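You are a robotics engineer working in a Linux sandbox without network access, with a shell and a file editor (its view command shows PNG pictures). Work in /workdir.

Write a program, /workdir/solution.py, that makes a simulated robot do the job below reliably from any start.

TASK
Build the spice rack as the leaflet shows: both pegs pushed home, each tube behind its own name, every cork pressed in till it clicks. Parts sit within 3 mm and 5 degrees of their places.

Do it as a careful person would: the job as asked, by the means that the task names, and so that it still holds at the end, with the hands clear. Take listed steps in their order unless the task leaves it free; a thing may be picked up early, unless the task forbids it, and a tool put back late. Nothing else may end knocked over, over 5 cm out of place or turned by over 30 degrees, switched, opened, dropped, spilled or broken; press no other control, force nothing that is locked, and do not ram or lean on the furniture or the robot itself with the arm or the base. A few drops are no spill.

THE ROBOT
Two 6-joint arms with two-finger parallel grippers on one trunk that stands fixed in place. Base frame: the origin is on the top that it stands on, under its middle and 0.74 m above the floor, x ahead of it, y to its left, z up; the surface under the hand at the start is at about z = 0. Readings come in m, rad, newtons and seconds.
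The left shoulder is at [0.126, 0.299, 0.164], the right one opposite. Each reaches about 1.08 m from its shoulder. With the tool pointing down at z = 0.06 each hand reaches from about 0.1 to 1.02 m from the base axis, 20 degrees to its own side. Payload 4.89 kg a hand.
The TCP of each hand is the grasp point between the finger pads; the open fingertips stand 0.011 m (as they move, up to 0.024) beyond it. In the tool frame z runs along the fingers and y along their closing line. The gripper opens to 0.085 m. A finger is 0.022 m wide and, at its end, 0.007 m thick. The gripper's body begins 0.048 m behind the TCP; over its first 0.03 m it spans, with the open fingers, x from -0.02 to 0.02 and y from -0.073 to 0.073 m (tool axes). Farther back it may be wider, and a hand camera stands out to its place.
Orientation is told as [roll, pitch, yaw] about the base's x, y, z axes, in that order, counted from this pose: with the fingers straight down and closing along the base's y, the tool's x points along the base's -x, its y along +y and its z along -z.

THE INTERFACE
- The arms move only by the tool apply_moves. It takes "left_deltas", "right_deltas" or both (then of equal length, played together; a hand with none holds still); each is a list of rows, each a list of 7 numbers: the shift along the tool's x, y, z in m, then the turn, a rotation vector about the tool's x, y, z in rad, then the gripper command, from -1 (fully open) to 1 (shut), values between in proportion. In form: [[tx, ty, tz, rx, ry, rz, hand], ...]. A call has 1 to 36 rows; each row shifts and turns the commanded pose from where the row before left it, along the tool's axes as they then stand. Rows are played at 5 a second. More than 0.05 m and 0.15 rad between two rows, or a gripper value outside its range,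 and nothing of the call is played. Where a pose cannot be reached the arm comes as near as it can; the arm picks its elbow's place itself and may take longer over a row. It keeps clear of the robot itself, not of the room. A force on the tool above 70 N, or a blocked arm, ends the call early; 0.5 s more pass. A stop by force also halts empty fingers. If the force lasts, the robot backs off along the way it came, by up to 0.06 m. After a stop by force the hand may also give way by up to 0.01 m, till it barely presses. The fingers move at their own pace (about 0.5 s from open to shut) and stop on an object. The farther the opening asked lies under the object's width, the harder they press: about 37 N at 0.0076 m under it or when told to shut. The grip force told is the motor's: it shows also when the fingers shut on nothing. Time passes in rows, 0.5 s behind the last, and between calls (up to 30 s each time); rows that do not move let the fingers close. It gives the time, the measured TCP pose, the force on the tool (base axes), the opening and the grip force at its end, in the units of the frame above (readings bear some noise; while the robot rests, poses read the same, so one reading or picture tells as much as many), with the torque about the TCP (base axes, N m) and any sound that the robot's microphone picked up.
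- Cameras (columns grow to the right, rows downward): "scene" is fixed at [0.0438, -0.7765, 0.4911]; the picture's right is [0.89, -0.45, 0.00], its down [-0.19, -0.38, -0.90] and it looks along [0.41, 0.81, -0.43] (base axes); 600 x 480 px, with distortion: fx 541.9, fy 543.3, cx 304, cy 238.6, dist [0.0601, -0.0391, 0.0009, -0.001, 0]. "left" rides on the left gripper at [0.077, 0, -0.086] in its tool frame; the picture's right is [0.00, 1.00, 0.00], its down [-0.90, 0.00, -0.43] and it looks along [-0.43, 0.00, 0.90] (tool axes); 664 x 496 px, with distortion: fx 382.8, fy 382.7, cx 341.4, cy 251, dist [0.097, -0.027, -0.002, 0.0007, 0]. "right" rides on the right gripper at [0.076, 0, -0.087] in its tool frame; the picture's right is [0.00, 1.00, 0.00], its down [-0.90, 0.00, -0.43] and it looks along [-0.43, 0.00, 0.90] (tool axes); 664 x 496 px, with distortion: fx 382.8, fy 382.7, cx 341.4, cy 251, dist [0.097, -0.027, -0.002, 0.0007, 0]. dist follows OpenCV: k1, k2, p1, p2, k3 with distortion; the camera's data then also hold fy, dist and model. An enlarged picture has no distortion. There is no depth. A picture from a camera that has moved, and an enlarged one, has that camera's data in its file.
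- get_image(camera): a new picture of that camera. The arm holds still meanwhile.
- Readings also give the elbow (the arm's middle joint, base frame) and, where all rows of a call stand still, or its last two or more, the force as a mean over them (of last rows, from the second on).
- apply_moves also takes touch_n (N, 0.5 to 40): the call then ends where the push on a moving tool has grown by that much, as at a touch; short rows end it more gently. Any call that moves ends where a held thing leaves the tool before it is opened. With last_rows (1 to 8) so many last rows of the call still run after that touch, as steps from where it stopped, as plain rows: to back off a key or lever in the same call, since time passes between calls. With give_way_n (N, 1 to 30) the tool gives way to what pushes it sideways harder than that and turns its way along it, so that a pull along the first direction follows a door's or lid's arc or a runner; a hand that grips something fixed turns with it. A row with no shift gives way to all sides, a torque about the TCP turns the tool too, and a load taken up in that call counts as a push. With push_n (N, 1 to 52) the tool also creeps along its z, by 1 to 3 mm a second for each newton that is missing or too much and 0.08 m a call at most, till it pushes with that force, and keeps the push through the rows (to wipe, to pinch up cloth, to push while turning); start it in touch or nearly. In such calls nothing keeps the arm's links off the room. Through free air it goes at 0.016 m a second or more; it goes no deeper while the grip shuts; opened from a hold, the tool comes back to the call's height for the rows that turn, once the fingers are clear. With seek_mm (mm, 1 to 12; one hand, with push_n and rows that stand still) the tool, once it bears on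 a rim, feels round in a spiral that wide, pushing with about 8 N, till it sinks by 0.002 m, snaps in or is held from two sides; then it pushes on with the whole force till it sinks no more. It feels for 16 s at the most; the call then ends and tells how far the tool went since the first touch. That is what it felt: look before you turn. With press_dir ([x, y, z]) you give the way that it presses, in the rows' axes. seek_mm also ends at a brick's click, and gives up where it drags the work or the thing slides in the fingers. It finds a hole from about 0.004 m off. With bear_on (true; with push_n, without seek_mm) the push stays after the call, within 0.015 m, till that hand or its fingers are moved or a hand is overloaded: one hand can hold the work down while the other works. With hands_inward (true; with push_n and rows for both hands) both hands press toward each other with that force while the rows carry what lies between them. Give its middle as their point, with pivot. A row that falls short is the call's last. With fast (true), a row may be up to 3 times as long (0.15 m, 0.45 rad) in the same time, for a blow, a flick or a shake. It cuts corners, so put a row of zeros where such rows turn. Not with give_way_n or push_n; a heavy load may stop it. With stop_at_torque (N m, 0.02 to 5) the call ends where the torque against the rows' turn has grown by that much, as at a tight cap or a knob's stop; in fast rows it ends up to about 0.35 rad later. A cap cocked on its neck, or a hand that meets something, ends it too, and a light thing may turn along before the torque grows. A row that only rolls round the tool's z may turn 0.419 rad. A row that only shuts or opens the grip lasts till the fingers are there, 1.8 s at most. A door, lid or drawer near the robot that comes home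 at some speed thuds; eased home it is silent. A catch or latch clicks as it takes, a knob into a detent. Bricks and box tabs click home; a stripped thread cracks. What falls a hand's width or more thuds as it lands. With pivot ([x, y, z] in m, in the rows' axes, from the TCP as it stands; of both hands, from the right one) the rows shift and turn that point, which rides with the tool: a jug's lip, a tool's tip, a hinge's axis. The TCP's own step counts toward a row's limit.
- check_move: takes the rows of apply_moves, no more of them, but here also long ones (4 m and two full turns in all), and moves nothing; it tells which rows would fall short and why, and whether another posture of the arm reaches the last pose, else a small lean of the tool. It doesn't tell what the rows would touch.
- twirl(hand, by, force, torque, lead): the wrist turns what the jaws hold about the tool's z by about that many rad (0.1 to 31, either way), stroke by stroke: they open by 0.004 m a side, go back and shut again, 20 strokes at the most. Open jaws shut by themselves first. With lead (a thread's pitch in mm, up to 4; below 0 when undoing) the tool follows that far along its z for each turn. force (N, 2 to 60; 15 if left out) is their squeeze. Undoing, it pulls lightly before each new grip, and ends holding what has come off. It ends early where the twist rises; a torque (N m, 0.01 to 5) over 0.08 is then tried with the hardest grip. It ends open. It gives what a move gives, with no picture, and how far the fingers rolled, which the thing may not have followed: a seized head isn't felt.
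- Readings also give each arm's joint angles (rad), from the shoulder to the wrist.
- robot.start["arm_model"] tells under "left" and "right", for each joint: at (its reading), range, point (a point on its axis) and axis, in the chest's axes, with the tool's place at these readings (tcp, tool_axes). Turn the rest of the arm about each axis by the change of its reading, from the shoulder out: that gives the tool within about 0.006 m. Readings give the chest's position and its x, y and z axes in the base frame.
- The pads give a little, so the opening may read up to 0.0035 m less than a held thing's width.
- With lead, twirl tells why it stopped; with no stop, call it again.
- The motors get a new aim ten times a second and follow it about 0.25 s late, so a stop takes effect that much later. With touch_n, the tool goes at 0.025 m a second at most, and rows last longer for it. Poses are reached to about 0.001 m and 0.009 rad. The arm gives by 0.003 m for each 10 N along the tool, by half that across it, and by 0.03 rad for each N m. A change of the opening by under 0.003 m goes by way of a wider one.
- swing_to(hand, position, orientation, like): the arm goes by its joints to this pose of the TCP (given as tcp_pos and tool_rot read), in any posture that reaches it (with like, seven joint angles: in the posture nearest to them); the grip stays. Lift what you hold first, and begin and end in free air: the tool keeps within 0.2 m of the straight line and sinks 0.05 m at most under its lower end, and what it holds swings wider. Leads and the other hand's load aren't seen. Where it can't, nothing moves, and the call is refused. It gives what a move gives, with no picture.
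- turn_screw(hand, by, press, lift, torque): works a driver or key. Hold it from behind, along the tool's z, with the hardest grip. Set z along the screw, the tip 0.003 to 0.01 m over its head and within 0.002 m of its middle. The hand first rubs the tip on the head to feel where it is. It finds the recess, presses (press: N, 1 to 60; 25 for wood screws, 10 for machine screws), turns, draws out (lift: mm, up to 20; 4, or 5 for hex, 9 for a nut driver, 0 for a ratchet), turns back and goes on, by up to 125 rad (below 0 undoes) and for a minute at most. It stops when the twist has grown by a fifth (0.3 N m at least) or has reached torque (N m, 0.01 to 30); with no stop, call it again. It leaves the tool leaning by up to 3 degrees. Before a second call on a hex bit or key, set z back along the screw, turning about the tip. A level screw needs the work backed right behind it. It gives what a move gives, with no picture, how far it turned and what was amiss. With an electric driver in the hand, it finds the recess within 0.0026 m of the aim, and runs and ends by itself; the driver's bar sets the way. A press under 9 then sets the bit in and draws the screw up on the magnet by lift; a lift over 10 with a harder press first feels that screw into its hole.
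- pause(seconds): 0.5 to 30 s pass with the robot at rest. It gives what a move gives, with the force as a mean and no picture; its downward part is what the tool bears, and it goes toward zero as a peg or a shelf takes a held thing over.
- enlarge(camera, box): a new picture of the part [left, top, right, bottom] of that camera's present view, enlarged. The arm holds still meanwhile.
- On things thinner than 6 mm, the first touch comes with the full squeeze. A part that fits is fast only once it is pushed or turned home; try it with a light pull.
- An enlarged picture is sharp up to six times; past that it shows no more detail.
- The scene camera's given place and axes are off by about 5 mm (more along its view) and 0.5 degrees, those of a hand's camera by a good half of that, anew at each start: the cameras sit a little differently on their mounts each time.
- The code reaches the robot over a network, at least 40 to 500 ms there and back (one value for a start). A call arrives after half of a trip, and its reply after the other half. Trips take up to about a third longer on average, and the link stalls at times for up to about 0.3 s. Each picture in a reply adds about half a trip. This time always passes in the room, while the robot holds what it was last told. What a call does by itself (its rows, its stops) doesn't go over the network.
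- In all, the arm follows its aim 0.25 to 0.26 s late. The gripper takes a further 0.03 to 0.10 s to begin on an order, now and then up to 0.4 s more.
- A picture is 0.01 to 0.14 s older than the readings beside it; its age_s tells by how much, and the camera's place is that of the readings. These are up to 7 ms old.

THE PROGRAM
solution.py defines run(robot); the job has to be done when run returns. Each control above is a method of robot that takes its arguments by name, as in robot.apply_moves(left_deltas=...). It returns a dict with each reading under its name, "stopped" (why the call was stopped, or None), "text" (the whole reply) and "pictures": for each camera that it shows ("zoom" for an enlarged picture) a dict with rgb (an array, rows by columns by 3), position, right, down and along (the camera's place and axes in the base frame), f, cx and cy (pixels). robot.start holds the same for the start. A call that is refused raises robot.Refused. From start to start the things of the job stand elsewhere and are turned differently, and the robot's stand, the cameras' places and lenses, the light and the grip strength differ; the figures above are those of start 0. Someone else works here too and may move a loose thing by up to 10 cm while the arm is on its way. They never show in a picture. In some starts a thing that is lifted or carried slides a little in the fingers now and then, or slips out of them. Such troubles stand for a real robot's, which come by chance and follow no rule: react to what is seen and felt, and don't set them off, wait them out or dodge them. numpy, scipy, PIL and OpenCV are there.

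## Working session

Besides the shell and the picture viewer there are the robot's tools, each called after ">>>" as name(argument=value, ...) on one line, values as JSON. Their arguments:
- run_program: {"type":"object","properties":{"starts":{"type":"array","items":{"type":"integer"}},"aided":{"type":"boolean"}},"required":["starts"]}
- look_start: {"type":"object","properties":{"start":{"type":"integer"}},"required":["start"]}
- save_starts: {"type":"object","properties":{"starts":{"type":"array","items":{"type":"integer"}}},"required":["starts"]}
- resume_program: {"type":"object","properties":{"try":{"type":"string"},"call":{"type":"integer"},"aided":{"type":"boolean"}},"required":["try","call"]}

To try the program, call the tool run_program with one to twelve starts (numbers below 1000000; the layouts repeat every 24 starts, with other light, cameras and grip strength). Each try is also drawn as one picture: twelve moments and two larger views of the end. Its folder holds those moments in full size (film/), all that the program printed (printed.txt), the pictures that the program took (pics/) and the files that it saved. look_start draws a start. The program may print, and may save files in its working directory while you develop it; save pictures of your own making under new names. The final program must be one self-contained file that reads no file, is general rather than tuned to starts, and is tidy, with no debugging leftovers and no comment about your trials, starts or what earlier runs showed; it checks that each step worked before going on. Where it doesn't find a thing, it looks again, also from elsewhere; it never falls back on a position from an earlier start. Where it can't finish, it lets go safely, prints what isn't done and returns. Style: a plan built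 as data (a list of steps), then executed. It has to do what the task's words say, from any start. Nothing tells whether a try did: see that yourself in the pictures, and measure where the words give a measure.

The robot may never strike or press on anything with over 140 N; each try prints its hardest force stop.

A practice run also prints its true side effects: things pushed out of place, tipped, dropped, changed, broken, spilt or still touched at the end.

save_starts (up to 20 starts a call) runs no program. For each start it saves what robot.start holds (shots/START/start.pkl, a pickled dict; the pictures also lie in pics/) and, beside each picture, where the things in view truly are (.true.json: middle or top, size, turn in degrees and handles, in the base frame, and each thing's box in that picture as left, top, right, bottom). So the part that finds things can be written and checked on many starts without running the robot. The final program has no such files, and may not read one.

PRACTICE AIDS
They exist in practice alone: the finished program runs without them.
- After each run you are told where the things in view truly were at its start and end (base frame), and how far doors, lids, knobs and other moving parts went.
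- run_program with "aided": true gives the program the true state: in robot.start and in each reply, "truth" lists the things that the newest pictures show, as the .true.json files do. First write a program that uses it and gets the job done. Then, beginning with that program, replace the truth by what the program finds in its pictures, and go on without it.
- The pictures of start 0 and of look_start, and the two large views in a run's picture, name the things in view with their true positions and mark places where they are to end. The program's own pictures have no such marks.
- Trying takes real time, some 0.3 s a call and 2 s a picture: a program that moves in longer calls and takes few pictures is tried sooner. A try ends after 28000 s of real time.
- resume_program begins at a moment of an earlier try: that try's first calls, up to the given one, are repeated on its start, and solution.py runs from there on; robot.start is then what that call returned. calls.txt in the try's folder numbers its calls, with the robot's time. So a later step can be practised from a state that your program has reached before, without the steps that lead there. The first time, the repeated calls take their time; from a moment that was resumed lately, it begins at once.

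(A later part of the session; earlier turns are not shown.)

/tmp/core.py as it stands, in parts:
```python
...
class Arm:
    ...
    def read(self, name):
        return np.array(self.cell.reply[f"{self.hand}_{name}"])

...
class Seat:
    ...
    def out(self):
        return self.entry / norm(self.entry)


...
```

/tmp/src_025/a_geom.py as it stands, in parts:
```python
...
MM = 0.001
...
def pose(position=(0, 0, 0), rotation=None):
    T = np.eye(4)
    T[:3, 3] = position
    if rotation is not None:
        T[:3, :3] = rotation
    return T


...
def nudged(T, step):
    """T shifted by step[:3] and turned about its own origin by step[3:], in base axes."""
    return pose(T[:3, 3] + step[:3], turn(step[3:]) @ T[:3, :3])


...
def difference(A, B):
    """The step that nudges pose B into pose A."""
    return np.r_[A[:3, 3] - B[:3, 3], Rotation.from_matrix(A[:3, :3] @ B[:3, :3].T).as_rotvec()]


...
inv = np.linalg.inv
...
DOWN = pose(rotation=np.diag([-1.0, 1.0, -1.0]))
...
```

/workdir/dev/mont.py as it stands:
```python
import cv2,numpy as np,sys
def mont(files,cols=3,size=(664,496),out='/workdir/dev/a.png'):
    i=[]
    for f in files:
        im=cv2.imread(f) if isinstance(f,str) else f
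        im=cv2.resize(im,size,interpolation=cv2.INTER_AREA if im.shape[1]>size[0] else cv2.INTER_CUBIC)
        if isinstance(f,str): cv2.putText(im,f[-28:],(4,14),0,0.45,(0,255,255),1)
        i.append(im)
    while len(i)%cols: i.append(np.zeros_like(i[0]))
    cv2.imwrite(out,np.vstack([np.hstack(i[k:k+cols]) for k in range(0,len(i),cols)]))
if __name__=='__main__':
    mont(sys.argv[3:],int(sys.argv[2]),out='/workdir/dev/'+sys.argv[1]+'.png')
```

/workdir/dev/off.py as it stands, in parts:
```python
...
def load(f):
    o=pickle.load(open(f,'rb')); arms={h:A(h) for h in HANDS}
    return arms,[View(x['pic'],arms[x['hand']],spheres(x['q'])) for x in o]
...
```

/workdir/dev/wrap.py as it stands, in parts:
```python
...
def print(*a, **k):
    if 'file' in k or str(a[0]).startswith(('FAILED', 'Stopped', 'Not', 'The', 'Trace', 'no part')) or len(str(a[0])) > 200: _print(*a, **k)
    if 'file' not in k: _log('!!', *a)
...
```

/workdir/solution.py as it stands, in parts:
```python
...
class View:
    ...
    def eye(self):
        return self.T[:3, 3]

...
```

```bash
cd /workdir; cat dev/wrap.py dev/rec.py dev/sum.py dev/tiles.py
```

```text
# ================= dev logging (not part of the final program)
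import pickle as _pk, time as _tm, traceback as _tb, sys as _sys
np.set_printoptions(precision=1, suppress=True, linewidth=200)
_L = open('log.txt', 'w'); _REC = []; _N = [0]; _CELL = [None]
def _log(*a): print(*a, file=_L, flush=True)
_print = print
def print(*a, **k):
    if 'file' in k or str(a[0]).startswith(('FAILED', 'Stopped', 'Not', 'The', 'Trace', 'no part')) or len(str(a[0])) > 200: _print(*a, **k)
    if 'file' not in k: _log('!!', *a)
_look0 = Arm.look
def _look(self):
    v = _look0(self); v.n = _N[0]; _N[0] += 1
    v.call = _CALLS[0]; _REC.append(('view', v.n, self.hand, {a.hand: (a.q, float(a.read('finger_gap'))) for a in self.cell.arms}, self.T, {k: x for k, x in v.lens.items() if k != 'rgb'})); return v
Arm.look = _look
_fit0 = fit
def fit(thing, views, freedom, around=()):
    T0 = thing.T; who = _sys._getframe(1).f_code.co_name; s = _fit0(thing, views, freedom, around)
    if who == '<listcomp>': who = _sys._getframe(2).f_code.co_name
    if who not in ('search', 'calibrate', 'tubes_in', 'best_resting', 'cork_on'):
        d = difference(thing.T, T0); d[:3] = thing.middle - Thing(thing.kind, T0).middle
        R = views[0].arm.T[:3, :3]; d = np.r_[d[:3] @ R, d[3:] @ R]
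        _log(f'   fit {who} {thing.kind} v{[v.n for v in views] if len(views) < 4 else len(views)} s={s:.2f} d={d * 1e3}')
        _REC.append(('fit', who, thing.kind, T0, thing.T, [v.n for v in views], {v.arm.hand: v.arm.mount for v in views}, np.array(freedom), [(t.kind, t.T) for t in around if t is not thing], s))
    return s
_call0 = Cell.call
_CALLS = [0]
def _call(self, control, **k):
    r = _call0(self, control, **k); _CALLS[0] += 1
    if control == 'check_move' and 'every row' not in r['text']: _log(f"   check {_CALLS[0]} {r['text'][-170:]}")
    if control != 'apply_moves': return r
    h = next(iter(k))[:-7]
    ex = [l for l in r['text'].split('\n') if not l.startswith(('time_s', 'left_', 'right_', 'chest', 'left joints', 'right joints', 'truth', 'stops so far', 'hardest press')) and l.strip()]
    if ex or r['stopped'] or 'touch_n' in k or norm(np.array(r[h + '_ft_force'])) > 3:
        _log(f"   call {_CALLS[0]} t={r['time_s']:.0f} {h} {_sys._getframe(3).f_code.co_name} F={np.array(r[h + '_ft_force'])} gap={r[h + '_finger_gap']}", *[e[:110] for e in ex], *([r[h + '_tcp_pos'], r[h + '_joint angles']] if 'leant' in r['text'] or 'limit' in r['text'] else []))
    return r
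Cell.call = _call
def _wrap(cls, name, say):
    f = getattr(cls, name)
    def g(self, *a, **k):
        r = None
        try:
            r = f(self, *a, **k); return r
        finally:
            _log(say(self, r, *a))
    setattr(cls, name, g)
_wrap(Cell, 'lead_in', lambda s, r, arm, *a: f'   short {r if r is None else round(r * 1e3, 1)}')
_wrap(Cell, 'take_stock', lambda s, r, v: f'stock {dict(Counter(t.kind for t in s.table.things))} {s.table.low * 1e3} {s.table.high * 1e3}')
_wrap(Cell, 'stands_out', lambda s, r, *a: f'   out {r if r is None else round(r * 1e3, 1)}')
_wrap(Cell, 'push_home', lambda s, r, *a: f'   pushed {r}')
_mh0 = Cell.measure_hold
def _mh(self, arm, view):
    h = arm.hold; k = arm.load.kind; m = Thing(k, h).middle; _mh0(self, arm, view); d = difference(arm.hold, h); d[:3] = Thing(k, arm.hold).middle - m
    _log(f'   HOLD {k} v{view.n} {d * 1e3}')
Cell.measure_hold = _mh
_pick0 = Cell.pick
def _pick(self, g):
    _log(f"pick {g.thing.kind} {g.thing.name} at {g.thing.middle * 1e3} {g.arm.hand} cost {g.cost:.1f} lean {np.degrees(np.arccos(np.clip(-g.hold[2, 2], -1, 1))):.0f} call {_CALLS[0]}"); _pick0(self, g)
Cell.pick = _pick
_build0 = Cell.carry_out
def _build(self, st):
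    _CELL[0] = self
    _REC.append(('state', st.name, _CALLS[0], [(t.kind, t.T, t.name, t.built) for t in self.table.things], {a.hand: a.mount for a in self.arms}, self.table.low, self.table.high, self.colours))
    _log(f"== {st.name} call {_CALLS[0]} t={self.reply['time_s']:.0f}"); return _build0(self, st)
Cell.carry_out = _build
_wrap(Cell, 'draw_out', lambda s, r, t: f'pick-drag {t.kind} {t.middle * 1e3}')
_wrap(Cell, 'fallen_in', lambda s, r, *a: f'   fallen_in {[(t.built, t.middle * 1e3, round(t.T[2, 2], 2)) for t in r or []]}')
_DROPS = []
if DROP_TEST:
    _rows0 = Arm.rows
    def _rows(self, poses):
        k = _rows0(self, poses); f = _sys._getframe(1)
        if self.load and _DROPS and _STEP[0] in _DROPS and f.f_code.co_name == 'play' and _sys._getframe(3).f_code.co_name == 'travel' and len(poses) > 8:
            _DROPS.remove(_STEP[0]); rows = k[self.hand + '_deltas']; i = int(_RNG.integers(2, min(len(rows), 30) - 1))
            g = 1 - 2 * (float(self.read('finger_gap')) + 0.012) / OPEN
            rows[:] = rows[:i] + [r[:6] + [g] for r in rows[i:i + 2]] + [[0] * 6 + [g]] + [[0] * 6 + [1]] * 3
            print(f'INJECT {_STEP[0]} row {i}/{len(poses)} at', (poses[i][:3, 3] * 1e3).round())
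        return k
    Arm.rows = _rows
    _STEP = [None]; _co = Cell.carry_out
    def _co2(self, st):
        global _RNG
        if _STEP[0] is None:
            _RNG = np.random.default_rng(int(self.robot.start['pictures']['scene']['rgb'].sum()))
            _DROPS.extend([f'tube {_RNG.integers(1, 8)}', *(f'cork {n}' for n in _RNG.choice(7, 2, replace=False) + 1), _RNG.choice(['upright 1', 'upright 2', 'rail', 'peg 1', 'peg 2'])])
        _STEP[0] = st.name
        if self.table.named(st.onto) is None or not self.table.named(st.onto).built: return True
        try: ok = _co(self, st)
        except LookupError as e: print(e); ok = False
        if not ok: print('FAILED', st.name)
        return ok or st.kind not in ('upright', 'rail')
    Cell.carry_out = _co2
_run0 = run
def run(robot):
    t0 = _tm.time()
    try: _run0(robot)
    except Exception: print(_tb.format_exc()[-900:])
    _print(f'real {_tm.time() - t0:.0f}s cpu {_tm.process_time():.0f}s calls {_CALLS[0]} pics {_N[0]}')
    _pk.dump(_REC, open('rec.pkl', 'wb'))
"""offline access to a run's recorded views and fits"""
import glob,pickle,sys,os,json
os.chdir('/workdir'); sys.path.insert(0,'/workdir/dev')
for f in sorted(glob.glob('/workdir/src/[a-f]*.py')): exec(compile(open(f).read(),f,'exec'))
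from mont import mont
np.set_printoptions(precision=2,suppress=True,linewidth=170)
class A_:
    def __init__(s,h): s.hand=h; s.mount=np.zeros(6)
class Run:
    def __init__(s,name):
        s.dir=sorted(glob.glob(f'/workdir/runs/{name}*'))[0]
        s.rec=pickle.load(open(s.dir+'/rec.pkl','rb'))
        s.pics=[f for f in sorted(glob.glob(s.dir+'/pics/*.png'),key=lambda f:int(os.path.basename(f).split('_')[0])) if not os.path.basename(f).startswith('000')]
        s.vrec={r[1]:r for r in s.rec if r[0]=='view'}
        s.fits=[r for r in s.rec if r[0]=='fit']; s.states=[r for r in s.rec if r[0]=='state']
        s.arms={h:A_(h) for h in HANDS}
        if s.states:
            for h in HANDS: s.arms[h].mount=s.states[-1][4][h]
        s.pics=s.pics[len(s.pics)-len(s.vrec):]
    def view(s,n):
        _,_,hand,qs,T,lens=s.vrec[n]
        S=[TRUNK]
        for h in HANDS:
            c,r=arm_spheres(h,qs[h][0],gripper_spheres(qs[h][1])); S+=[np.c_[c[0],r],FEET[h]]
        v=View(dict(lens,rgb=cv2.imread(s.pics[n])[:,:,::-1]),s.arms[hand],np.vstack(S)); v.tool=T; v.n=n; v.gap=qs[hand][1]
        return v
    def fits_of(s,n,who=None): return [f for f in s.fits if f[5]==[n] and (who is None or f[1]==who)]
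def crop(view,layers,around=(),size=(660,660),pad=25,box=None):
    """layers: [(thing,colour)]"""
    uvs=[visible_edges(t,view,list(around))[1] for t,_ in layers]
    a=np.vstack(uvs+[view.project(layers[0][0].middle)[None]]); lo,hi=np.clip(a.min(0)-pad,0,view.size),np.clip(a.max(0)+pad,0,view.size)
    if box: lo,hi=np.array(box[:2]),np.array(box[2:])
    k=min(np.array(size)/(hi-lo)); c=(lo+hi)/2; t=np.array(size)/2-k*c
    im=cv2.warpAffine(view.rgb[:,:,::-1].astype(np.uint8),np.array([[k,0,t[0]],[0,k,t[1]]]),size,flags=cv2.INTER_CUBIC)
    for uv,(_,col) in zip(uvs,layers):
        for u in uv*k+t: cv2.circle(im,(int(u[0]*16),int(u[1]*16)),22,col,-1,cv2.LINE_AA,4)
    cv2.putText(im,f'v{view.n}',(4,16),0,0.6,(0,255,255),1)
    return im
RED,GREEN=(0,0,255),(0,255,0)
def show(run,items,cols=3,size=(660,660)):
    ims=[]
    for n,who in items:
        v=run.view(n)
        fs=run.fits_of(n,who); groups={}
        for f in fs: groups.setdefault((f[1],f[2]),[]).append(f)
        for g in groups.values():
            f=list(max(g,key=lambda f:f[9])); f[3]=g[0][3]
            ims.append(crop(v,[(Thing(f[2],f[3]),RED),(Thing(f[2],f[4]),GREEN)],[Thing(k,T) for k,T in f[8]],size))
    mont(ims,min(cols,len(ims)),size)
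if __name__=='__main__':
    show(Run(sys.argv[1]),[(int(a.split(':')[0]),(a.split(':')+[None])[1]) for a in sys.argv[2:]])
import sys,re,glob
def summ(f,full):
    out=[];cur=None
    for l in open(f):
        l=l.strip()
        if l.startswith('=='): cur=[l.split(' call')[0][3:]+'@'+l.split('call ')[1].split()[0]]; out.append(cur); continue
        if cur is None: continue
        if l.startswith('pick'): m=re.search(r'\] (\w)\w+ cost (\S+) lean (\d+)',l); cur.append(m[1].upper()+(f'/{m[3]}' if m[3]!='0' else ''))
        elif l.startswith('HOLD'):
            d=[float(x) for x in re.findall(r'-?\d+\.\d*',l.split('[')[1])]
            if max(map(abs,d[:3]))>2 or max(map(abs,d[3:]))>25: cur.append(f'HOLD{l.split()[2]}{d}')
        elif l.startswith('short'): cur.append('s'+l.split()[1])
        elif l.startswith('out'): cur.append('o'+l.split()[1])
        elif l.startswith('pushed'): cur.append('P'+l.split()[1][0])
        elif l.startswith('!!'): cur.append('!'+l.split(': ',1)[-1][:40])
        elif l.startswith('check'): cur.append('chk')
        elif l.startswith('call'):
            F=[float(x) for x in re.findall(r'-?\d+\.\d*',l.split('F=')[1].split(']')[0])]; n=sum(x*x for x in F)**.5
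            if 'heard' in l: cur.append(l.split('heard: ')[1].split()[0][:5])
            if n>15: cur.append(f'F{n:.0f}')
    print('#',f.split('/')[-2],' | '.join(' '.join(c) for c in out if full or any(x[0] in '!HF' or x=='chk' or x=='PF' or (x[0]=='P' and not c[0].startswith('peg')) or x[:2] in('R/','L/') and int(x[2:])>20 for x in c[1:])))
for a in sys.argv[1:]:
    if a!='-f':
        for f in sorted(glob.glob(f'/workdir/runs/{a}*/log.txt')): summ(f,'-f' in sys.argv)
import sys; sys.path.insert(0,'/workdir/dev')
from rec import *
def tile(run,n,who,size=(660,660)):
    v=run.view(n); g=run.fits_of(n,who); f=max(g,key=lambda f:f[9])
    return crop(v,[(Thing(f[2],g[0][3]),RED),(Thing(f[2],f[4]),GREEN)],[Thing(k,T) for k,T in f[8]],size)
if __name__=='__main__':
    ims=[]
    for a in sys.argv[1:]:
        r,n,who=a.split(':'); ims.append(tile(Run(r),int(n),who))
    mont(ims,min(3,len(ims)),(660,660))
```

```bash
cd /workdir; python3 dev/sum.py 027_start157 -f; grep -n "== peg 1" -A 130 runs/027_start157/log.txt | cut -c1-190 | grep -v "fit measure_part\|fit stands_out" | head -110
```

```text
84:== peg 1 call 137 t=232
85-pick peg  at [ 486.5 -140.5    8. ] left cost 0.6 lean 0 call 139
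87-   call 142 t=241 left pick F=[ 0.9 -0.5  0.4] gap=0.032
88-   call 144 t=244 left pick F=[ 0.1 -0.1 -0.2] gap=0.016
89-   fit measure_hold peg v[30] s=0.67 d=[-1.4  1.9  0.1  0.7 -2.7  6.6]
90-   fit measure_hold peg v[30] s=0.68 d=[-1.6  1.9  1.1  0.7 -4.1  5.7]
91-   fit measure_hold peg v[30] s=0.58 d=[  0.5   1.9  -0.8  -0.  -16.7   0. ]
92-   fit measure_hold peg v[30] s=0.68 d=[ -1.9   2.   -5.8   1.6 -20.1   1.8]
93-   fit measure_hold peg v[30] s=0.27 d=[  1.8   1.1   1.1  -0.  -59.7  -0. ]
94-   HOLD peg v30 [-1.4  1.9  0.1  0.7 -2.7  6.6]
95-   fit follow_rack rail v[30] s=0.77 d=[ 0.6  0.2 -0.  -0.   0.  -0.7]
96-   fit measure_seat upright v[30] s=0.64 d=[ 0.4 -0.2 -0.   0.4 -1.3 -0. ]
97-   call 149 t=255 left lead_in F=[-0.3  0.6 -0.1] gap=0.016
98-   call 154 t=261 left lead_in F=[0.1 0.3 1.6] gap=0.016 stopped in row 7 (left hand): the force on the tool changed by as much as was asked; the commanded pose now li
99-   short 30.1
100-!! peg 1: stopped 30 mm short of its seat
101-   call 155 t=262 left put_in F=[-0.5  0.2  0.6] gap=0.016
102-   fit measure_hold peg v[31] s=0.69 d=[-0.  -0.1  0.1  0.9 -4.2  3.6]
103-   fit measure_hold peg v[31] s=0.68 d=[-0.3 -0.1  1.1  0.2 -7.8  2.3]
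104-   fit measure_hold peg v[31] s=0.73 d=[  -1.4   -0.1    4.4    0.  -118.3    0. ]
105-   fit measure_hold peg v[31] s=0.69 d=[-1.4 -0.1 -6.1 -0.9  0.5 -0.6]
106-   fit measure_hold peg v[31] s=0.75 d=[ -1.3  -0.1  -4.4   0.  -78.9  -0. ]
107-   HOLD peg v31 [-0.  -0.1  0.1  0.9 -4.2  3.6]
108-   fit follow_rack rail v[31] s=0.77 d=[ 0.2 -0.3  0.  -0.   0.   1. ]
109-   fit measure_seat upright v[31] s=0.56 d=[-0.7  0.1 -0.   1.9 -0.1  0. ]
110-   call 160 t=271 left lead_in F=[0.4 0.5 0.9] gap=0.016
111-   call 165 t=277 left lead_in F=[-0.3  0.7  1.2] gap=0.016 stopped in row 5 (left hand): the force on the tool changed by as much as was asked; the commanded pose now li
112-   short 36.0
113-!! peg 1: stopped 36 mm short of its seat
114-   call 166 t=278 left put_in F=[-0.6 -0.8 -0.8] gap=0.016
115-   fit measure_hold peg v[32] s=0.67 d=[  0.4   0.3   0.3   1.1 -12.5   1.8]
116-   fit measure_hold peg v[32] s=0.67 d=[-0.7  0.3  1.3 -0.5 -4.3 -2.7]
117-   fit measure_hold peg v[32] s=0.71 d=[ -1.    0.3   3.    0.  -77.   -0. ]
118-   fit measure_hold peg v[32] s=0.68 d=[-1.7  0.3 -6.1 -1.2  1.4 -6.2]
119-   fit measure_hold peg v[32] s=0.72 d=[ -1.4   0.2  -4.9  -0.  -61.3   0. ]
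120-   HOLD peg v32 [  0.4   0.3   0.3   1.1 -12.5   1.8]
121-   fit follow_rack rail v[32] s=0.79 d=[ 0.1  0.2  0.  -0.   0.   1.9]
122-   fit measure_seat upright v[32] s=0.57 d=[  0.5   0.1   0.   -2.  -33.4   0. ]
123-   call 171 t=286 left lead_in F=[-0.1  0.2  0. ] gap=0.016
124-   call 176 t=292 left lead_in F=[0.4 0.4 1. ] gap=0.016 stopped in row 10 (left hand): the force on the tool changed by as much as was asked; the commanded pose now l
125-   short 23.1
126-!! peg 1: stopped 23 mm short of its seat
127-   call 177 t=294 left put_in F=[-1.2 -0.6  0.3] gap=0.016
128-!! peg 1: it does not go in
129-   fit measure_hold peg v[33] s=0.67 d=[ 1.3 -1.4  0.1 -1.  -3.2 -2.8]
130-   fit measure_hold peg v[33] s=0.69 d=[ 0.7 -1.5  1.1 -2.1 -1.2 -2.5]
131-   fit measure_hold peg v[33] s=0.68 d=[  0.7  -1.5   1.7   0.  -23.   -0. ]
132-   fit measure_hold peg v[33] s=0.69 d=[ 0.8 -1.4 -6.8 -1.4 -0.7 -6.3]
133-   fit measure_hold peg v[33] s=0.70 d=[-0.3 -1.5 -5.6  0.   4.9  0. ]
134-   HOLD peg v33 [ 1.3 -1.4  0.1 -1.  -3.2 -2.8]
135-   short None
136-   call 182 t=303 left travel F=[0.6 0.  0.8] gap=0.0 stopped in row 15 (left hand): the held thing left the tool; the commanded pose is now the measured one
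137-   fit take_stock leaflet v[34, 35, 36] s=0.94 d=[-0.3 -1.1 -0.1  0.7 -0.  -2.8]
138-   fit take_stock block v[34, 35, 36] s=0.89 d=[-0.5 -1.9 -0.1 -0.5  0.   2.1]
139-   fit take_stock peg v[34, 35, 36] s=0.61 d=[-0.2 -2.  -0.1 -3.5  0.  13.6]
140-   fit take_stock cork v[34, 35, 36] s=0.81 d=[ 0.4 -0.6  0.1  0.   0.   0. ]
141-   fit take_stock cork v[34, 35, 36] s=0.87 d=[-0.3 -1.4 -0.1  0.   0.   0. ]
142-   fit take_stock cork v[34, 35, 36] s=0.82 d=[-0.5 -1.6 -0.1  0.   0.   0. ]
143-   fit take_stock cork v[34, 35, 36] s=0.76 d=[-0.5 -2.7 -0.1  0.   0.   0. ]
144-   fit take_stock cork v[34, 35, 36] s=0.71 d=[-0.1 -1.9 -0.   0.   0.   0. ]
145-   fit take_stock cork v[34, 35, 36] s=0.72 d=[-0.1  0.4 -0.   0.   0.   0. ]
146-   fit take_stock cork v[34, 35, 36] s=0.68 d=[-0.2 -1.3 -0.   0.   0.   0. ]
147-   fit follow_rack rail v[34, 35, 36] s=0.74 d=[-1.1 -3.  -0.3 -0.4  0.   1.5]
148-stock {'plinth': 1, 'leaflet': 1, 'rail': 1, 'block': 1, 'holder': 1, 'tube': 7, 'upright': 2, 'peg': 1, 'cork': 7} [  20. -546.] [742. 640.]
149-   fit follow_rack rail v[34, 35, 36] s=0.75 d=[ 0.   0.   0.   0.2  0.  -0.8]
154-   out None
155-   fallen_in []
156-pick peg  at [473.8 -20.5   8. ] right cost 0.6 lean 0 call 197
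158-   call 200 t=332 right pick F=[ 0.   0.3 -0.4] gap=0.0318
159-   call 202 t=335 right pick F=[ 1.3 -0.3  0.8] gap=0.0159
160-   call 204 t=339 right travel F=[-0.4  0.1 -0.3] gap=0.0 heard: thud stopped in row 14 (right hand): the held thing left the tool; the commanded pose is now the measured one
161-!! peg 1: the peg slipped out of the fingers
162-   fit take_stock block v[38, 39, 40] s=0.83 d=[ 1.2  1.2  0.3 -0.1 -0.   0.4]
163-   fit take_stock holder v[38, 39, 40] s=0.88 d=[ 0.4  0.3  0.1  0.9  0.  -3.6]
164-   fit take_stock tube v[38, 39, 40] s=0.77 d=[-0.5 -0.1 -0.1  0.   0.   0. ]
165-   fit take_stock tube v[38, 39, 40] s=0.59 d=[-0.9 -0.2 -0.2  0.   0.   0. ]
166-   fit take_stock tube v[38, 39, 40] s=0.81 d=[ 0.6 -0.1  0.2  0.   0.   0. ]
167-   fit take_stock tube v[38, 39, 40] s=0.69 d=[ 0.8 -0.1  0.2  0.   0.   0. ]
168-   fit take_stock cork v[38, 39, 40] s=0.84 d=[-0.7  0.7 -0.2  0.   0.   0. ]
169-   fit take_stock cork v[38, 39, 40] s=0.82 d=[-0.1  1.5 -0.   0.   0.   0. ]
170-   fit take_stock cork v[38, 39, 40] s=0.67 d=[-0.1  0.9 -0.   0.   0.   0. ]
171-   fit take_stock cork v[38, 39, 40] s=0.70 d=[0.4 2.3 0.1 0.  0.  0. ]
172-   fit take_stock cork v[38, 39, 40] s=0.61 d=[-0.   0.3 -0.   0.   0.   0. ]
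173-   fit follow_rack rail v[38, 39, 40] s=0.79 d=[ 0.8  2.3  0.2  0.3  0.  -1.1]
174-stock {'plinth': 1, 'leaflet': 1, 'rail': 1, 'block': 1, 'holder': 1, 'tube': 7, 'upright': 2, 'cork': 7, 'peg': 1} [  20. -546.] [742. 640.]
175-   fit follow_rack rail v[38, 39, 40] s=0.79 d=[ 0.   0.   0.   0.   0.  -0.1]
180-   out None
181-   fallen_in []
182-   call 221 t=372 left draw_out F=[ 1.7 -0.1  0.9] gap=0.0
183-   call 222 t=375 left draw_out F=[ 0.6 -0.5 -0.6] gap=0.0 stopped in row 8 (left hand): the force on the tool changed by as much as was asked; the commanded pose now li
184-   call 224 t=380 left draw_out F=[-0.1  0.4 -0.1] gap=0.0
185-pick-drag peg [355.2  92.7   8. ]
186-!! peg 1: the peg could not be gripped where it lay, and was drawn out
187-   fit take_stock leaflet v[41, 42, 43] s=0.84 d=[-1.5  2.4 -0.4  0.3 -0.  -1.1]
188-   fit take_stock block v[41, 42, 43] s=0.83 d=[ 0.1  0.6  0.   0.1 -0.  -0.3]
189-   fit take_stock holder v[41, 42, 43] s=0.88 d=[-0.1 -0.2 -0.  -0.6  0.   2.3]
190-   fit take_stock tube v[41, 42, 43] s=0.83 d=[-0.1  0.4 -0.   0.   0.   0. ]
191-   fit take_stock tube v[41, 42, 43] s=0.77 d=[-0.2  0.5 -0.   0.   0.   0. ]
192-   fit take_stock cork v[41, 42, 43] s=0.84 d=[0.4 0.2 0.1 0.  0.  0. ]
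193-   fit take_stock cork v[41, 42, 43] s=0.86 d=[0.1 0.3 0.  0.  0.  0. ]
194-   fit take_stock cork v[41, 42, 43] s=0.44 d=[-1.4  0.4 -0.3  0.   0.   0. ]
195-   fit take_stock cork v[41, 42, 43] s=0.72 d=[0.4 0.  0.1 0.  0.  0. ]
196-   fit take_stock cork v[41, 42, 43] s=0.58 d=[-0.5  0.2 -0.1  0.   0.   0. ]
197-   fit follow_rack rail v[41, 42, 43] s=0.80 d=[-0.2  0.1 -0.  -0.   0.   0.1]
198-stock {'plinth': 1, 'leaflet': 1, 'rail': 1, 'block': 1, 'holder': 1, 'tube': 7, 'upright': 2, 'cork': 6, 'peg': 2} [  20. -546.] [742. 640.]
199-pick peg  at [ 443.4 -162.3    8. ] left cost 0.7 lean 0 call 236
201-!! peg 1: the peg is not where it was
202-   fit take_stock leaflet v[45, 46, 47] s=0.89 d=[ 1.5 -2.3  0.4 -0.1 -0.   0.3]
203-   fit take_stock block v[45, 46, 47] s=0.88 d=[-1.2 -1.6 -0.3  0.3  0.  -1.3]
204-   fit take_stock cork v[45, 46, 47] s=0.74 d=[-0.1 -1.6 -0.   0.   0.   0. ]Traceback (most recent call last):
  File "/workdir/dev/sum.py", line 24, in <module>
    for f in sorted(glob.glob(f'/workdir/runs/{a}*/log.txt')): summ(f,'-f' in sys.argv)
                                                               ~~~~^^^^^^^^^^^^^^^^^^^^
  File "/workdir/dev/sum.py", line 8, in summ
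    if l.startswith('pick'): m=re.search(r'\] (\w)\w+ cost (\S+) lean (\d+)',l); cur.append(m[1].upper()+(f'/{m[3]}' if m[3]!='0' else ''))
                                                                                            ~^^^
TypeError: 'NoneType' object is not subscriptable
```

```bash
cd /workdir; python3 dev/sum.py 024 025 027 -f | python3 -c "
import sys,re
for l in sys.stdin:
    p=l.strip().split(' | ')
    print(p[0].split()[1], ' | '.join(x for x in p if re.match(r'(# \S+ )?(peg|upright)',x)).replace('# '+p[0].split()[1],'')[:600])
"
```

```text
024_start121  upright 1@56 L s14.2 !stopped 14 mm short of its seat s2.4 o0.5 PT o1.6 | upright 2@94 R s0.1 o-0.3 | peg 1@136 R s25.9 !stopped 26 mm short of its seat s13.4 o13.0 PT o0.5 | peg 2@174 R !the fingers did not shut on the peg R s14.3 o13.9 PT o-0.0
024_start126  upright 1@56 L s0.3 o1.5 | upright 2@76 R s0.1 o-0.0 | peg 1@118 R s13.7 o14.8 PT o-0.1 | peg 2@145 R s13.4 o15.3 PT o0.8
024_start134  upright 1@56 L s12.2 !stopped 12 mm short of its seat s12.5 !stopped 12 mm short of its seat s0.1 o-0.2 | upright 2@95 L s0.1 o-0.5 | peg 1@135 R s14.6 o14.5 PT o-0.2 | peg 2@164 R s14.5 o15.1 PT o-0.2
024_start136  upright 1@56 R s-0.3 o-1.1 | upright 2@78 L s-0.2 o-1.9 | peg 1@122 R s36.4 !stopped 36 mm short of its seat s15.1 o14.5 PT o-0.5 | peg 2@162 R s37.4 !stopped 37 mm short of its seat s21.1 o19.9 PT o-0.0
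024_start139  upright 1@56 L s-0.0 o1.3 | upright 2@76 L s-0.1 o0.4 | peg 1@116 L !the fingers did not shut on the peg R s20.2 o19.2 PT o-0.6 | peg 2@162 !no way to grip the peg and bring it to i !no way to grip the peg and bring it to i !no way to grip the peg and bring it to i !no way to grip the peg and bring it to i !no way to grip the peg and bring it to i !no way to grip the peg and bring it to i !no way to grip the peg and bring it to i !peg 2, tube 1, tube 2, tube 3, tube 4, t
024_start141  upright 1@56 R s0.1 o1.0 | upright 2@78 R/135 s0.4 L/45 s1.0 o0.2 | peg 1@140 R s36.5 !stopped 37 mm short of its seat s13.8 o12.7 PT o0.3 | peg 2@180 R/8 s14.9 o13.5 PT o-0.3
025_start123  upright 1@56 L HOLDv17[-2.2, 0.3, 0.0, -2.5, 6.6, 0.7] s0.1 o1.9 | upright 2@76 L s0.2 o1.8 | peg 1@134 R s13.8 o12.3 PT o-0.7 | peg 2@163 R s14.3 o14.0 PT o-0.1
025_start124  upright 1@56 L s0.3 o1.9 | upright 2@76 R !!! INJECT upright 2 row 15/20 at [ 298.  !the upright slipped out of the fingers R/90 s-0.8 R/45 s-0.8 o0.8 | peg 1@159 R s34.9 !stopped 35 mm short of its seat HOLDv34[0.3, -0.4, 2.7, 2.5, -0.3, 0.9] s38.0 !stopped 38 mm short of its seat s18.1 o16.0 PT o0.3 | peg 2@206 R s26.1 !stopped 26 mm short of its seat s13.9 o14.5 PT o-1.6Traceback (most recent call last):
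  File "/workdir/dev/sum.py", line 24, in <module>
    for f in sorted(glob.glob(f'/workdir/runs/{a}*/log.txt')): summ(f,'-f' in sys.argv)
                                                               ~~~~^^^^^^^^^^^^^^^^^^^^
  File "/workdir/dev/sum.py", line 8, in summ
    if l.startswith('pick'): m=re.search(r'\] (\w)\w+ cost (\S+) lean (\d+)',l); cur.append(m[1].upper()+(f'/{m[3]}' if m[3]!='0' else ''))
                                                                                            ~^^^
TypeError: 'NoneType' object is not subscriptable
```

```bash
cd /workdir; sed -i "s/if l.startswith('pick'): m=/if l.startswith('pick-drag'): cur.append('DRAG')\n        elif l.startswith('pick'): m=/" dev/sum.py; python3 dev/sum.py 024 025 026 027 -f | python3 -c "
import sys,re
for l in sys.stdin:
    p=l.strip().split(' | ')
    s=' | '.join(' '.join(w for w in x.split() if re.match(r'^(s-?\d|[LR](/\d+)?$|peg$|upright$|\d@)',w)) for x in p if re.match(r'(# \S+ )?(peg|upright)',x))
    print(p[0].split()[1], s.replace('upright','U').replace('peg','P')[:300])
"; grep -n "== peg 1" -A 20 runs/027_start157/log.txt | head -3; grep -n "stopped in row" runs/027_start157/log.txt | head -5 | cut -c1-200; sed -n 150,156p runs/027_start157/calls.txt | cut -c1-300
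```

```text
024_start121 U 1@56 L s14.2 s2.4 | U 2@94 R s0.1 | P 1@136 R s25.9 s13.4 | P 2@174 R P R s14.3
024_start126 U 1@56 L s0.3 | U 2@76 R s0.1 | P 1@118 R s13.7 | P 2@145 R s13.4
024_start134 U 1@56 L s12.2 s12.5 s0.1 | U 2@95 L s0.1 | P 1@135 R s14.6 | P 2@164 R s14.5
024_start136 U 1@56 R s-0.3 | U 2@78 L s-0.2 | P 1@122 R s36.4 s15.1 | P 2@162 R s37.4 s21.1
024_start139 U 1@56 L s-0.0 | U 2@76 L s-0.1 | P 1@116 L P R s20.2 | P 2@162 P P P P P P P
024_start141 U 1@56 R s0.1 | U 2@78 R/135 s0.4 L/45 s1.0 | P 1@140 R s36.5 s13.8 | P 2@180 R/8 s14.9
025_start123 U 1@56 L s0.1 | U 2@76 L s0.2 | P 1@134 R s13.8 | P 2@163 R s14.3
025_start124 U 1@56 L s0.3 | U 2@76 R U U R/90 s-0.8 R/45 s-0.8 | P 1@159 R s34.9 s38.0 s18.1 | P 2@206 R s26.1 s13.9
025_start125 U 1@56 L s-0.1 | U 2@76 R s-0.1 | P 1@118 R P P R s13.5 | P 2@170 P L/15 s0.1 L/15 s35.7 s23.7 s0.1 R/15 P L s14.8
025_start127 U 1@56 L s-0.3 | U 2@76 L s0.2 | P 1@116 R s37.5 s29.0 s31.2 s0.2 R s14.3 | P 2@269 L P P L s13.1
025_start128 U 1@56 L U U R s-0.0 | U 2@98 R s12.4 s-0.1 | P 1@149 R s13.1 | P 2@176 R s14.5
025_start129 U 1@56 L s-0.1 | U 2@76 L/8 s-0.1 | P 1@136 L s33.2 s32.7 s32.6 s2.5 L s13.7 | P 2@218 L s12.5
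025_start130 U 1@56 L s0.3 | U 2@76 L s11.9 s-0.3 | P 1@127 L s13.8 | P 2@154 L P P R s14.2
025_start131 U 1@56 L s11.4 s11.6 s-0.1 | U 2@98 R/8 s11.7 s-0.2 | P 1@173 L s13.2 | P 2@200 L s14.1
025_start132 U 1@56 L s0.2 | U 2@76 L s0.1 | P 1@118 R s14.1 | P 2@145 R P P R s15.2
025_start133 U 1@56 L s11.8 s-0.1 | U 2@87 L/8 s11.4 s-0.0 | P 1@139 L P P R s14.4 | P 2@188 R/8 P L s-0.3 R/8 s36.7 s14.9 P P P P P P P P P
027_start146 U 1@56 L s-0.1 | U 2@76 L s0.2 | P 1@116 L P P L s28.0 s14.4 | P 2@175 L s14.7
027_start157 U 1@56 L U U L s0.3 | U 2@96 L/8 s-0.2 | P 1@137 L s30.1 s36.0 s23.1 R P P L P P L P P
027_start159 U 1@56 L s-0.1 | U 2@76 L s0.1 | P 1@116 R s37.0 s35.5 s28.0 R/8 s13.4 | P 2@254 R P P R s16.9
027_start161 U 1@56 R U L s-0.0 | U 2@100 L/90 s-0.0 R/45 s0.9 R s0.0 | P 1@180 R s15.5 | P 2@207 R P P
027_start162 U 1@56 L s-0.4 | U 2@76 R s0.1 | P 1@114 R P P R s13.7 | P 2@161 L s14.8
027_start164 U 1@56 L s-0.2 | U 2@76 R/8 s-0.1 | P 1@164 L s14.3 | P 2@200 L s19.1
027_start166 U 1@56 L U R s-0.2 | U 2@98 R/90 s-0.3 L/45 s0.0 L s0.0 | P 1@176 R P P R s14.3 | P 2@229 R s31.9 s31.4 s37.0 s4.2 L s13.0
027_start167 U 1@56 L s0.2 | U 2@76 L U U R/45 s0.4 L U R/90 U R/45 R/45 s0.5 L s-0.3 | P 1@320 R s14.5 | P 2@349 R s14.6
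84:== peg 1 call 137 t=232
85-pick peg  at [ 486.5 -140.5    8. ] left cost 0.6 lean 0 call 139
86-   fit measure_part peg v[29] s=0.74 d=[ 0.1  0.   0.   0.  -0.   3.6]
44:   call 93 t=159 left lead_in F=[ 0.8 -0.2  0.3] gap=0.0181 stopped in row 9 (left hand): the force on the tool changed by as much as was asked; the commanded pose now li
60:   call 114 t=197 left lead_in F=[0.3 0.  0.9] gap=0.0178 stopped in row 8 (left hand): the force on the tool changed by as much as was asked; the commanded pose now li
76:   call 134 t=230 left lead_in F=[0.6 0.8 1.5] gap=0.0441 stopped in row 17 (left hand): the force on the tool changed by as much as was asked; the commanded pose now l
98:   call 154 t=261 left lead_in F=[0.1 0.3 1.6] gap=0.016 stopped in row 7 (left hand): the force on the tool changed by as much as was asked; the commanded pose now li
111:   call 165 t=277 left lead_in F=[-0.3  0.7  1.2] gap=0.016 stopped in row 5 (left hand): the force on the tool changed by as much as was asked; the commanded pose now li
150 255.8 s apply_moves
151 256.9 s apply_moves
152 257.9 s apply_moves
153 258.9 s apply_moves
154 261.0 s apply_moves
155 262.4 s apply_moves
156 262.6 s check_move
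```

```bash
cd /workdir; python3 dev/tiles.py 027_start157:30:measure_hold 027_start157:30:measure_seat 027_start157:31:measure_hold 027_start157:31:measure_seat 027_start157:32:measure_hold 027_start157:32:measure_seat
```

```text
(no output)
```

View /workdir/dev/a.png

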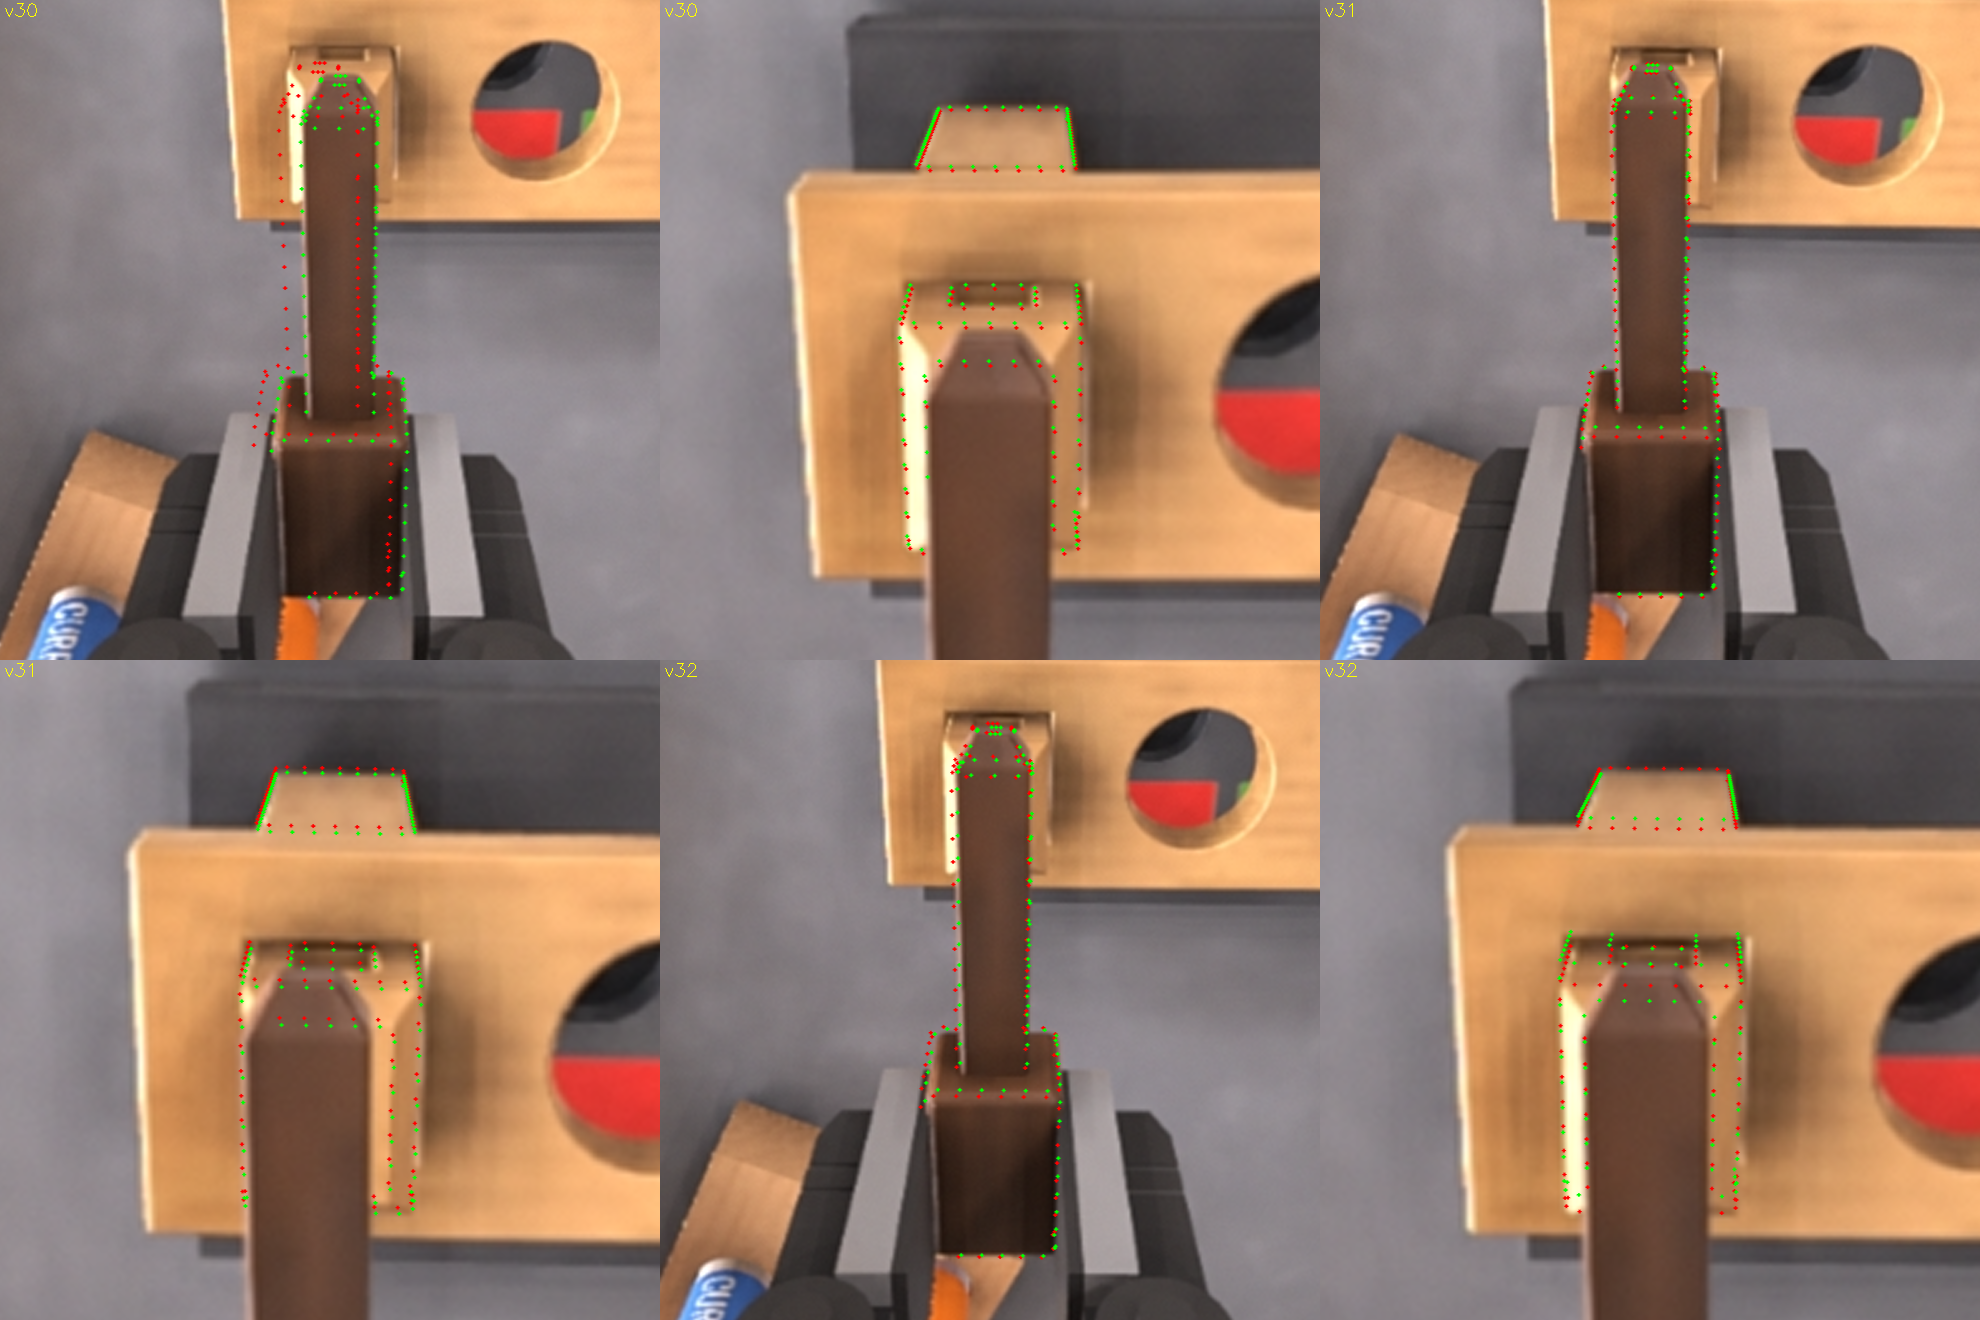

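```bash
cd /workdir; cat > /tmp/pegs.py <<'E'
import sys,re,glob,pickle
sys.path.insert(0,'/workdir/dev')
from rec import *
for d in sorted(glob.glob('/workdir/runs/02[3-7]*')):
    try: L=open(d+'/log.txt').read().split('\n'); rec=pickle.load(open(d+'/rec.pkl','rb'))
    except Exception: continue
    st=[r for r in rec if r[0]=='state']
    if not st: continue
    P=[T for k,T,n,b in st[0][3] if k=='plinth'][0]
    cur=None; out=[]
    for i,l in enumerate(L):
        if l.startswith('=='): cur=l.split(' call')[0][3:]
        if cur and cur.startswith(sys.argv[1]) and l.strip().startswith('short') and 'None' not in l and 'lead_in' in L[i-1]:
            s=float(l.split()[1]); 
            if s<float(sys.argv[2]): continue
            F=np.array([float(x) for x in re.findall(r'-?\d+\.\d*',L[i-1].split('F=')[1].split(']')[0])])@P[:3,:3]
            out.append(f"{cur[-1]}{L[i-1].split()[3][0]} s{s:.0f}{'*' if 'stopped' in L[i-1] else ''} ({F[0]:.1f},{F[1]:.1f},{F[2]:.1f})")
    print(d[-12:],'; '.join(out))
E
python3 /tmp/pegs.py peg 10
```

```text
024_start121 1r s26* (0.5,-0.2,-0.1); 1r s13 (0.7,0.9,-0.4); 2r s14 (-0.1,-0.7,0.1)
024_start126 1r s14 (-0.1,-0.0,-0.3); 2r s13 (0.3,-0.1,0.1)
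024_start134 1r s15 (0.1,-1.0,0.6); 2r s14 (0.8,0.7,-0.7)
024_start136 1r s36* (0.3,0.0,-0.6); 1r s15 (-0.6,-0.7,-0.9); 2r s37* (0.1,-0.1,1.0); 2r s21* (0.9,-0.7,1.0)
024_start139 1r s20* (-0.3,0.1,-0.4)
024_start141 1r s36* (-0.5,0.4,0.5); 1r s14 (-0.4,-0.6,0.0); 2r s15 (0.2,-0.3,-0.2)
025_start123 1r s14 (-0.8,-0.8,-1.5); 2r s14 (0.4,0.3,0.0)
025_start124 1r s35* (-0.4,0.1,-0.3); 1r s38* (0.3,0.3,1.7); 1r s18* (-0.2,0.6,0.0); 2r s26* (0.2,-0.0,-0.4); 2r s14 (-1.0,0.3,0.1)
025_start125 1r s14 (-0.5,0.3,-0.7); 2l s36* (-0.9,0.5,-0.9); 2l s24* (-0.1,-0.1,-0.1); 2l s15 (1.0,-0.5,-1.6)
025_start127 1r s38* (-0.6,-0.2,1.7); 1r s29* (-0.3,0.6,0.5); 1r s31* (0.3,0.0,0.4); 1r s14 (-0.2,0.2,-0.3); 2l s13 (1.2,-0.1,0.5)
025_start128 1r s13 (0.7,-0.0,-0.1); 2r s14 (0.2,-0.0,-0.7)
025_start129 1l s33* (0.2,-0.2,-0.1); 1l s33* (0.8,-0.3,-0.9); 1l s33* (-0.1,-1.3,1.0); 1l s14 (-0.2,-0.2,-0.5); 2l s12 (-0.1,-1.1,0.1)
025_start130 1l s14 (0.4,0.8,-0.1); 2r s14 (0.1,-0.3,0.9)
025_start131 1l s13 (-0.4,-0.4,-1.3); 2l s14 (-0.2,-0.7,-0.2)
025_start132 1r s14 (-0.1,-0.4,0.4); 2r s15 (-0.0,0.1,0.4)
025_start133 1r s14 (1.1,-0.7,0.0); 2r s37* (-0.3,0.2,-0.5); 2r s15 (-0.1,-0.2,0.4)
027_start146 1l s28* (-1.1,-0.4,0.8); 1l s14 (-0.0,1.2,0.0); 2l s15 (1.1,0.3,-0.9)
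027_start157 1l s30* (-0.1,-0.3,1.6); 1l s36* (0.3,-0.7,1.2); 1l s23* (-0.4,-0.4,1.0)
027_start159 1r s37* (-0.7,0.3,0.5); 1r s36* (-0.0,-0.5,-0.2); 1r s28* (-0.3,-0.4,0.0); 1r s13 (1.3,0.2,-1.0); 2r s17* (1.2,-0.6,-0.4)
027_start161 1r s16 (-0.6,0.3,-0.9)
027_start162 1r s14 (-0.4,1.2,-0.3); 2l s15 (1.0,-0.8,1.7)
027_start164 1l s14 (-0.9,-0.3,0.1); 2l s19* (-0.4,0.5,0.6)
027_start166 1r s14 (-0.2,0.1,-0.4); 2r s32* (-0.2,0.9,-2.2); 2r s31* (1.2,-0.2,0.6); 2r s37* (-0.3,0.1,0.6); 2l s13 (-0.3,0.7,-0.2)
027_start167 1r s14 (-0.0,0.1,-0.2); 2r s15 (0.5,-0.3,-0.5)
```

```bash
cd /workdir; mkdir -p /tmp/exp; cat src/a_geom.py > solution.py; cat >> solution.py <<'E'
np.set_printoptions(precision=1, suppress=True, linewidth=200)
def run(robot):
    S = {'r': robot.start}
    def T():
        r = S['r']; return pose(r['left_tcp_pos'], Rotation.from_euler("xyz", r['left_tool_rot']).as_matrix()) @ DOWN
    def play(poses, **k):
        steps = [difference(inv(A) @ B, np.eye(4)) for A, B in zip([T(), *poses], poses)]
        S['r'] = robot.apply_moves(left_deltas=[[*s.tolist(), 1] for s in steps], **k); return S['r']
    def line(B, n):
        A = T(); d = difference(B, A); return [nudged(A, d * t) for t in np.linspace(0, 1, n + 1)[1:]]
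    T0 = T()
    def where(tag):
        r = S['r']; d = difference(inv(T0) @ T(), np.eye(4)) * 1e3
        ex = [l[:130] for l in r['text'].split('\n') if l.strip() and not l.startswith(('time_s', 'left', 'right', 'chest', 'stops so', 'hardest', 'stopped'))]
        print(tag, d, 'F', np.array(r['left_ft_force']) @ T0[:3, :3], 'STOP' if r['stopped'] else '', ex)
    def back(dy, dz):
        play(line(T() @ pose((-(inv(T0) @ T())[0, 3], 0, 0)), 6))
        G = T0 @ pose((0, dy * MM, dz * MM)); play([G, G])
        for _ in range(2): play([nudged(T(), 0.7 * difference(G, T()))] * 2)
    def ahead(**k):
        left = 0.029 - (inv(T0) @ T())[0, 3]
        return play(line(T() @ pose((left, 0, 0)), int(left / 0.0025) + 1), **k)
    for dy, dz in ((0, 0), (0, -1), (0, -2), (1.5, -1), (-1.5, -1), (0, 1)):
        back(dy, dz); print('--', dy, dz)
        for i in range(4):
            r = ahead(touch_n=3); where(' feel')
            if not r['stopped']: break
        back(dy, dz)
        try:
            for i in range(3):
                r = ahead(touch_n=5, give_way_n=1); where(' give')
                if not r['stopped']: break
        except robot.Refused as e: print(e)
E
```

```text
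(no output)
```

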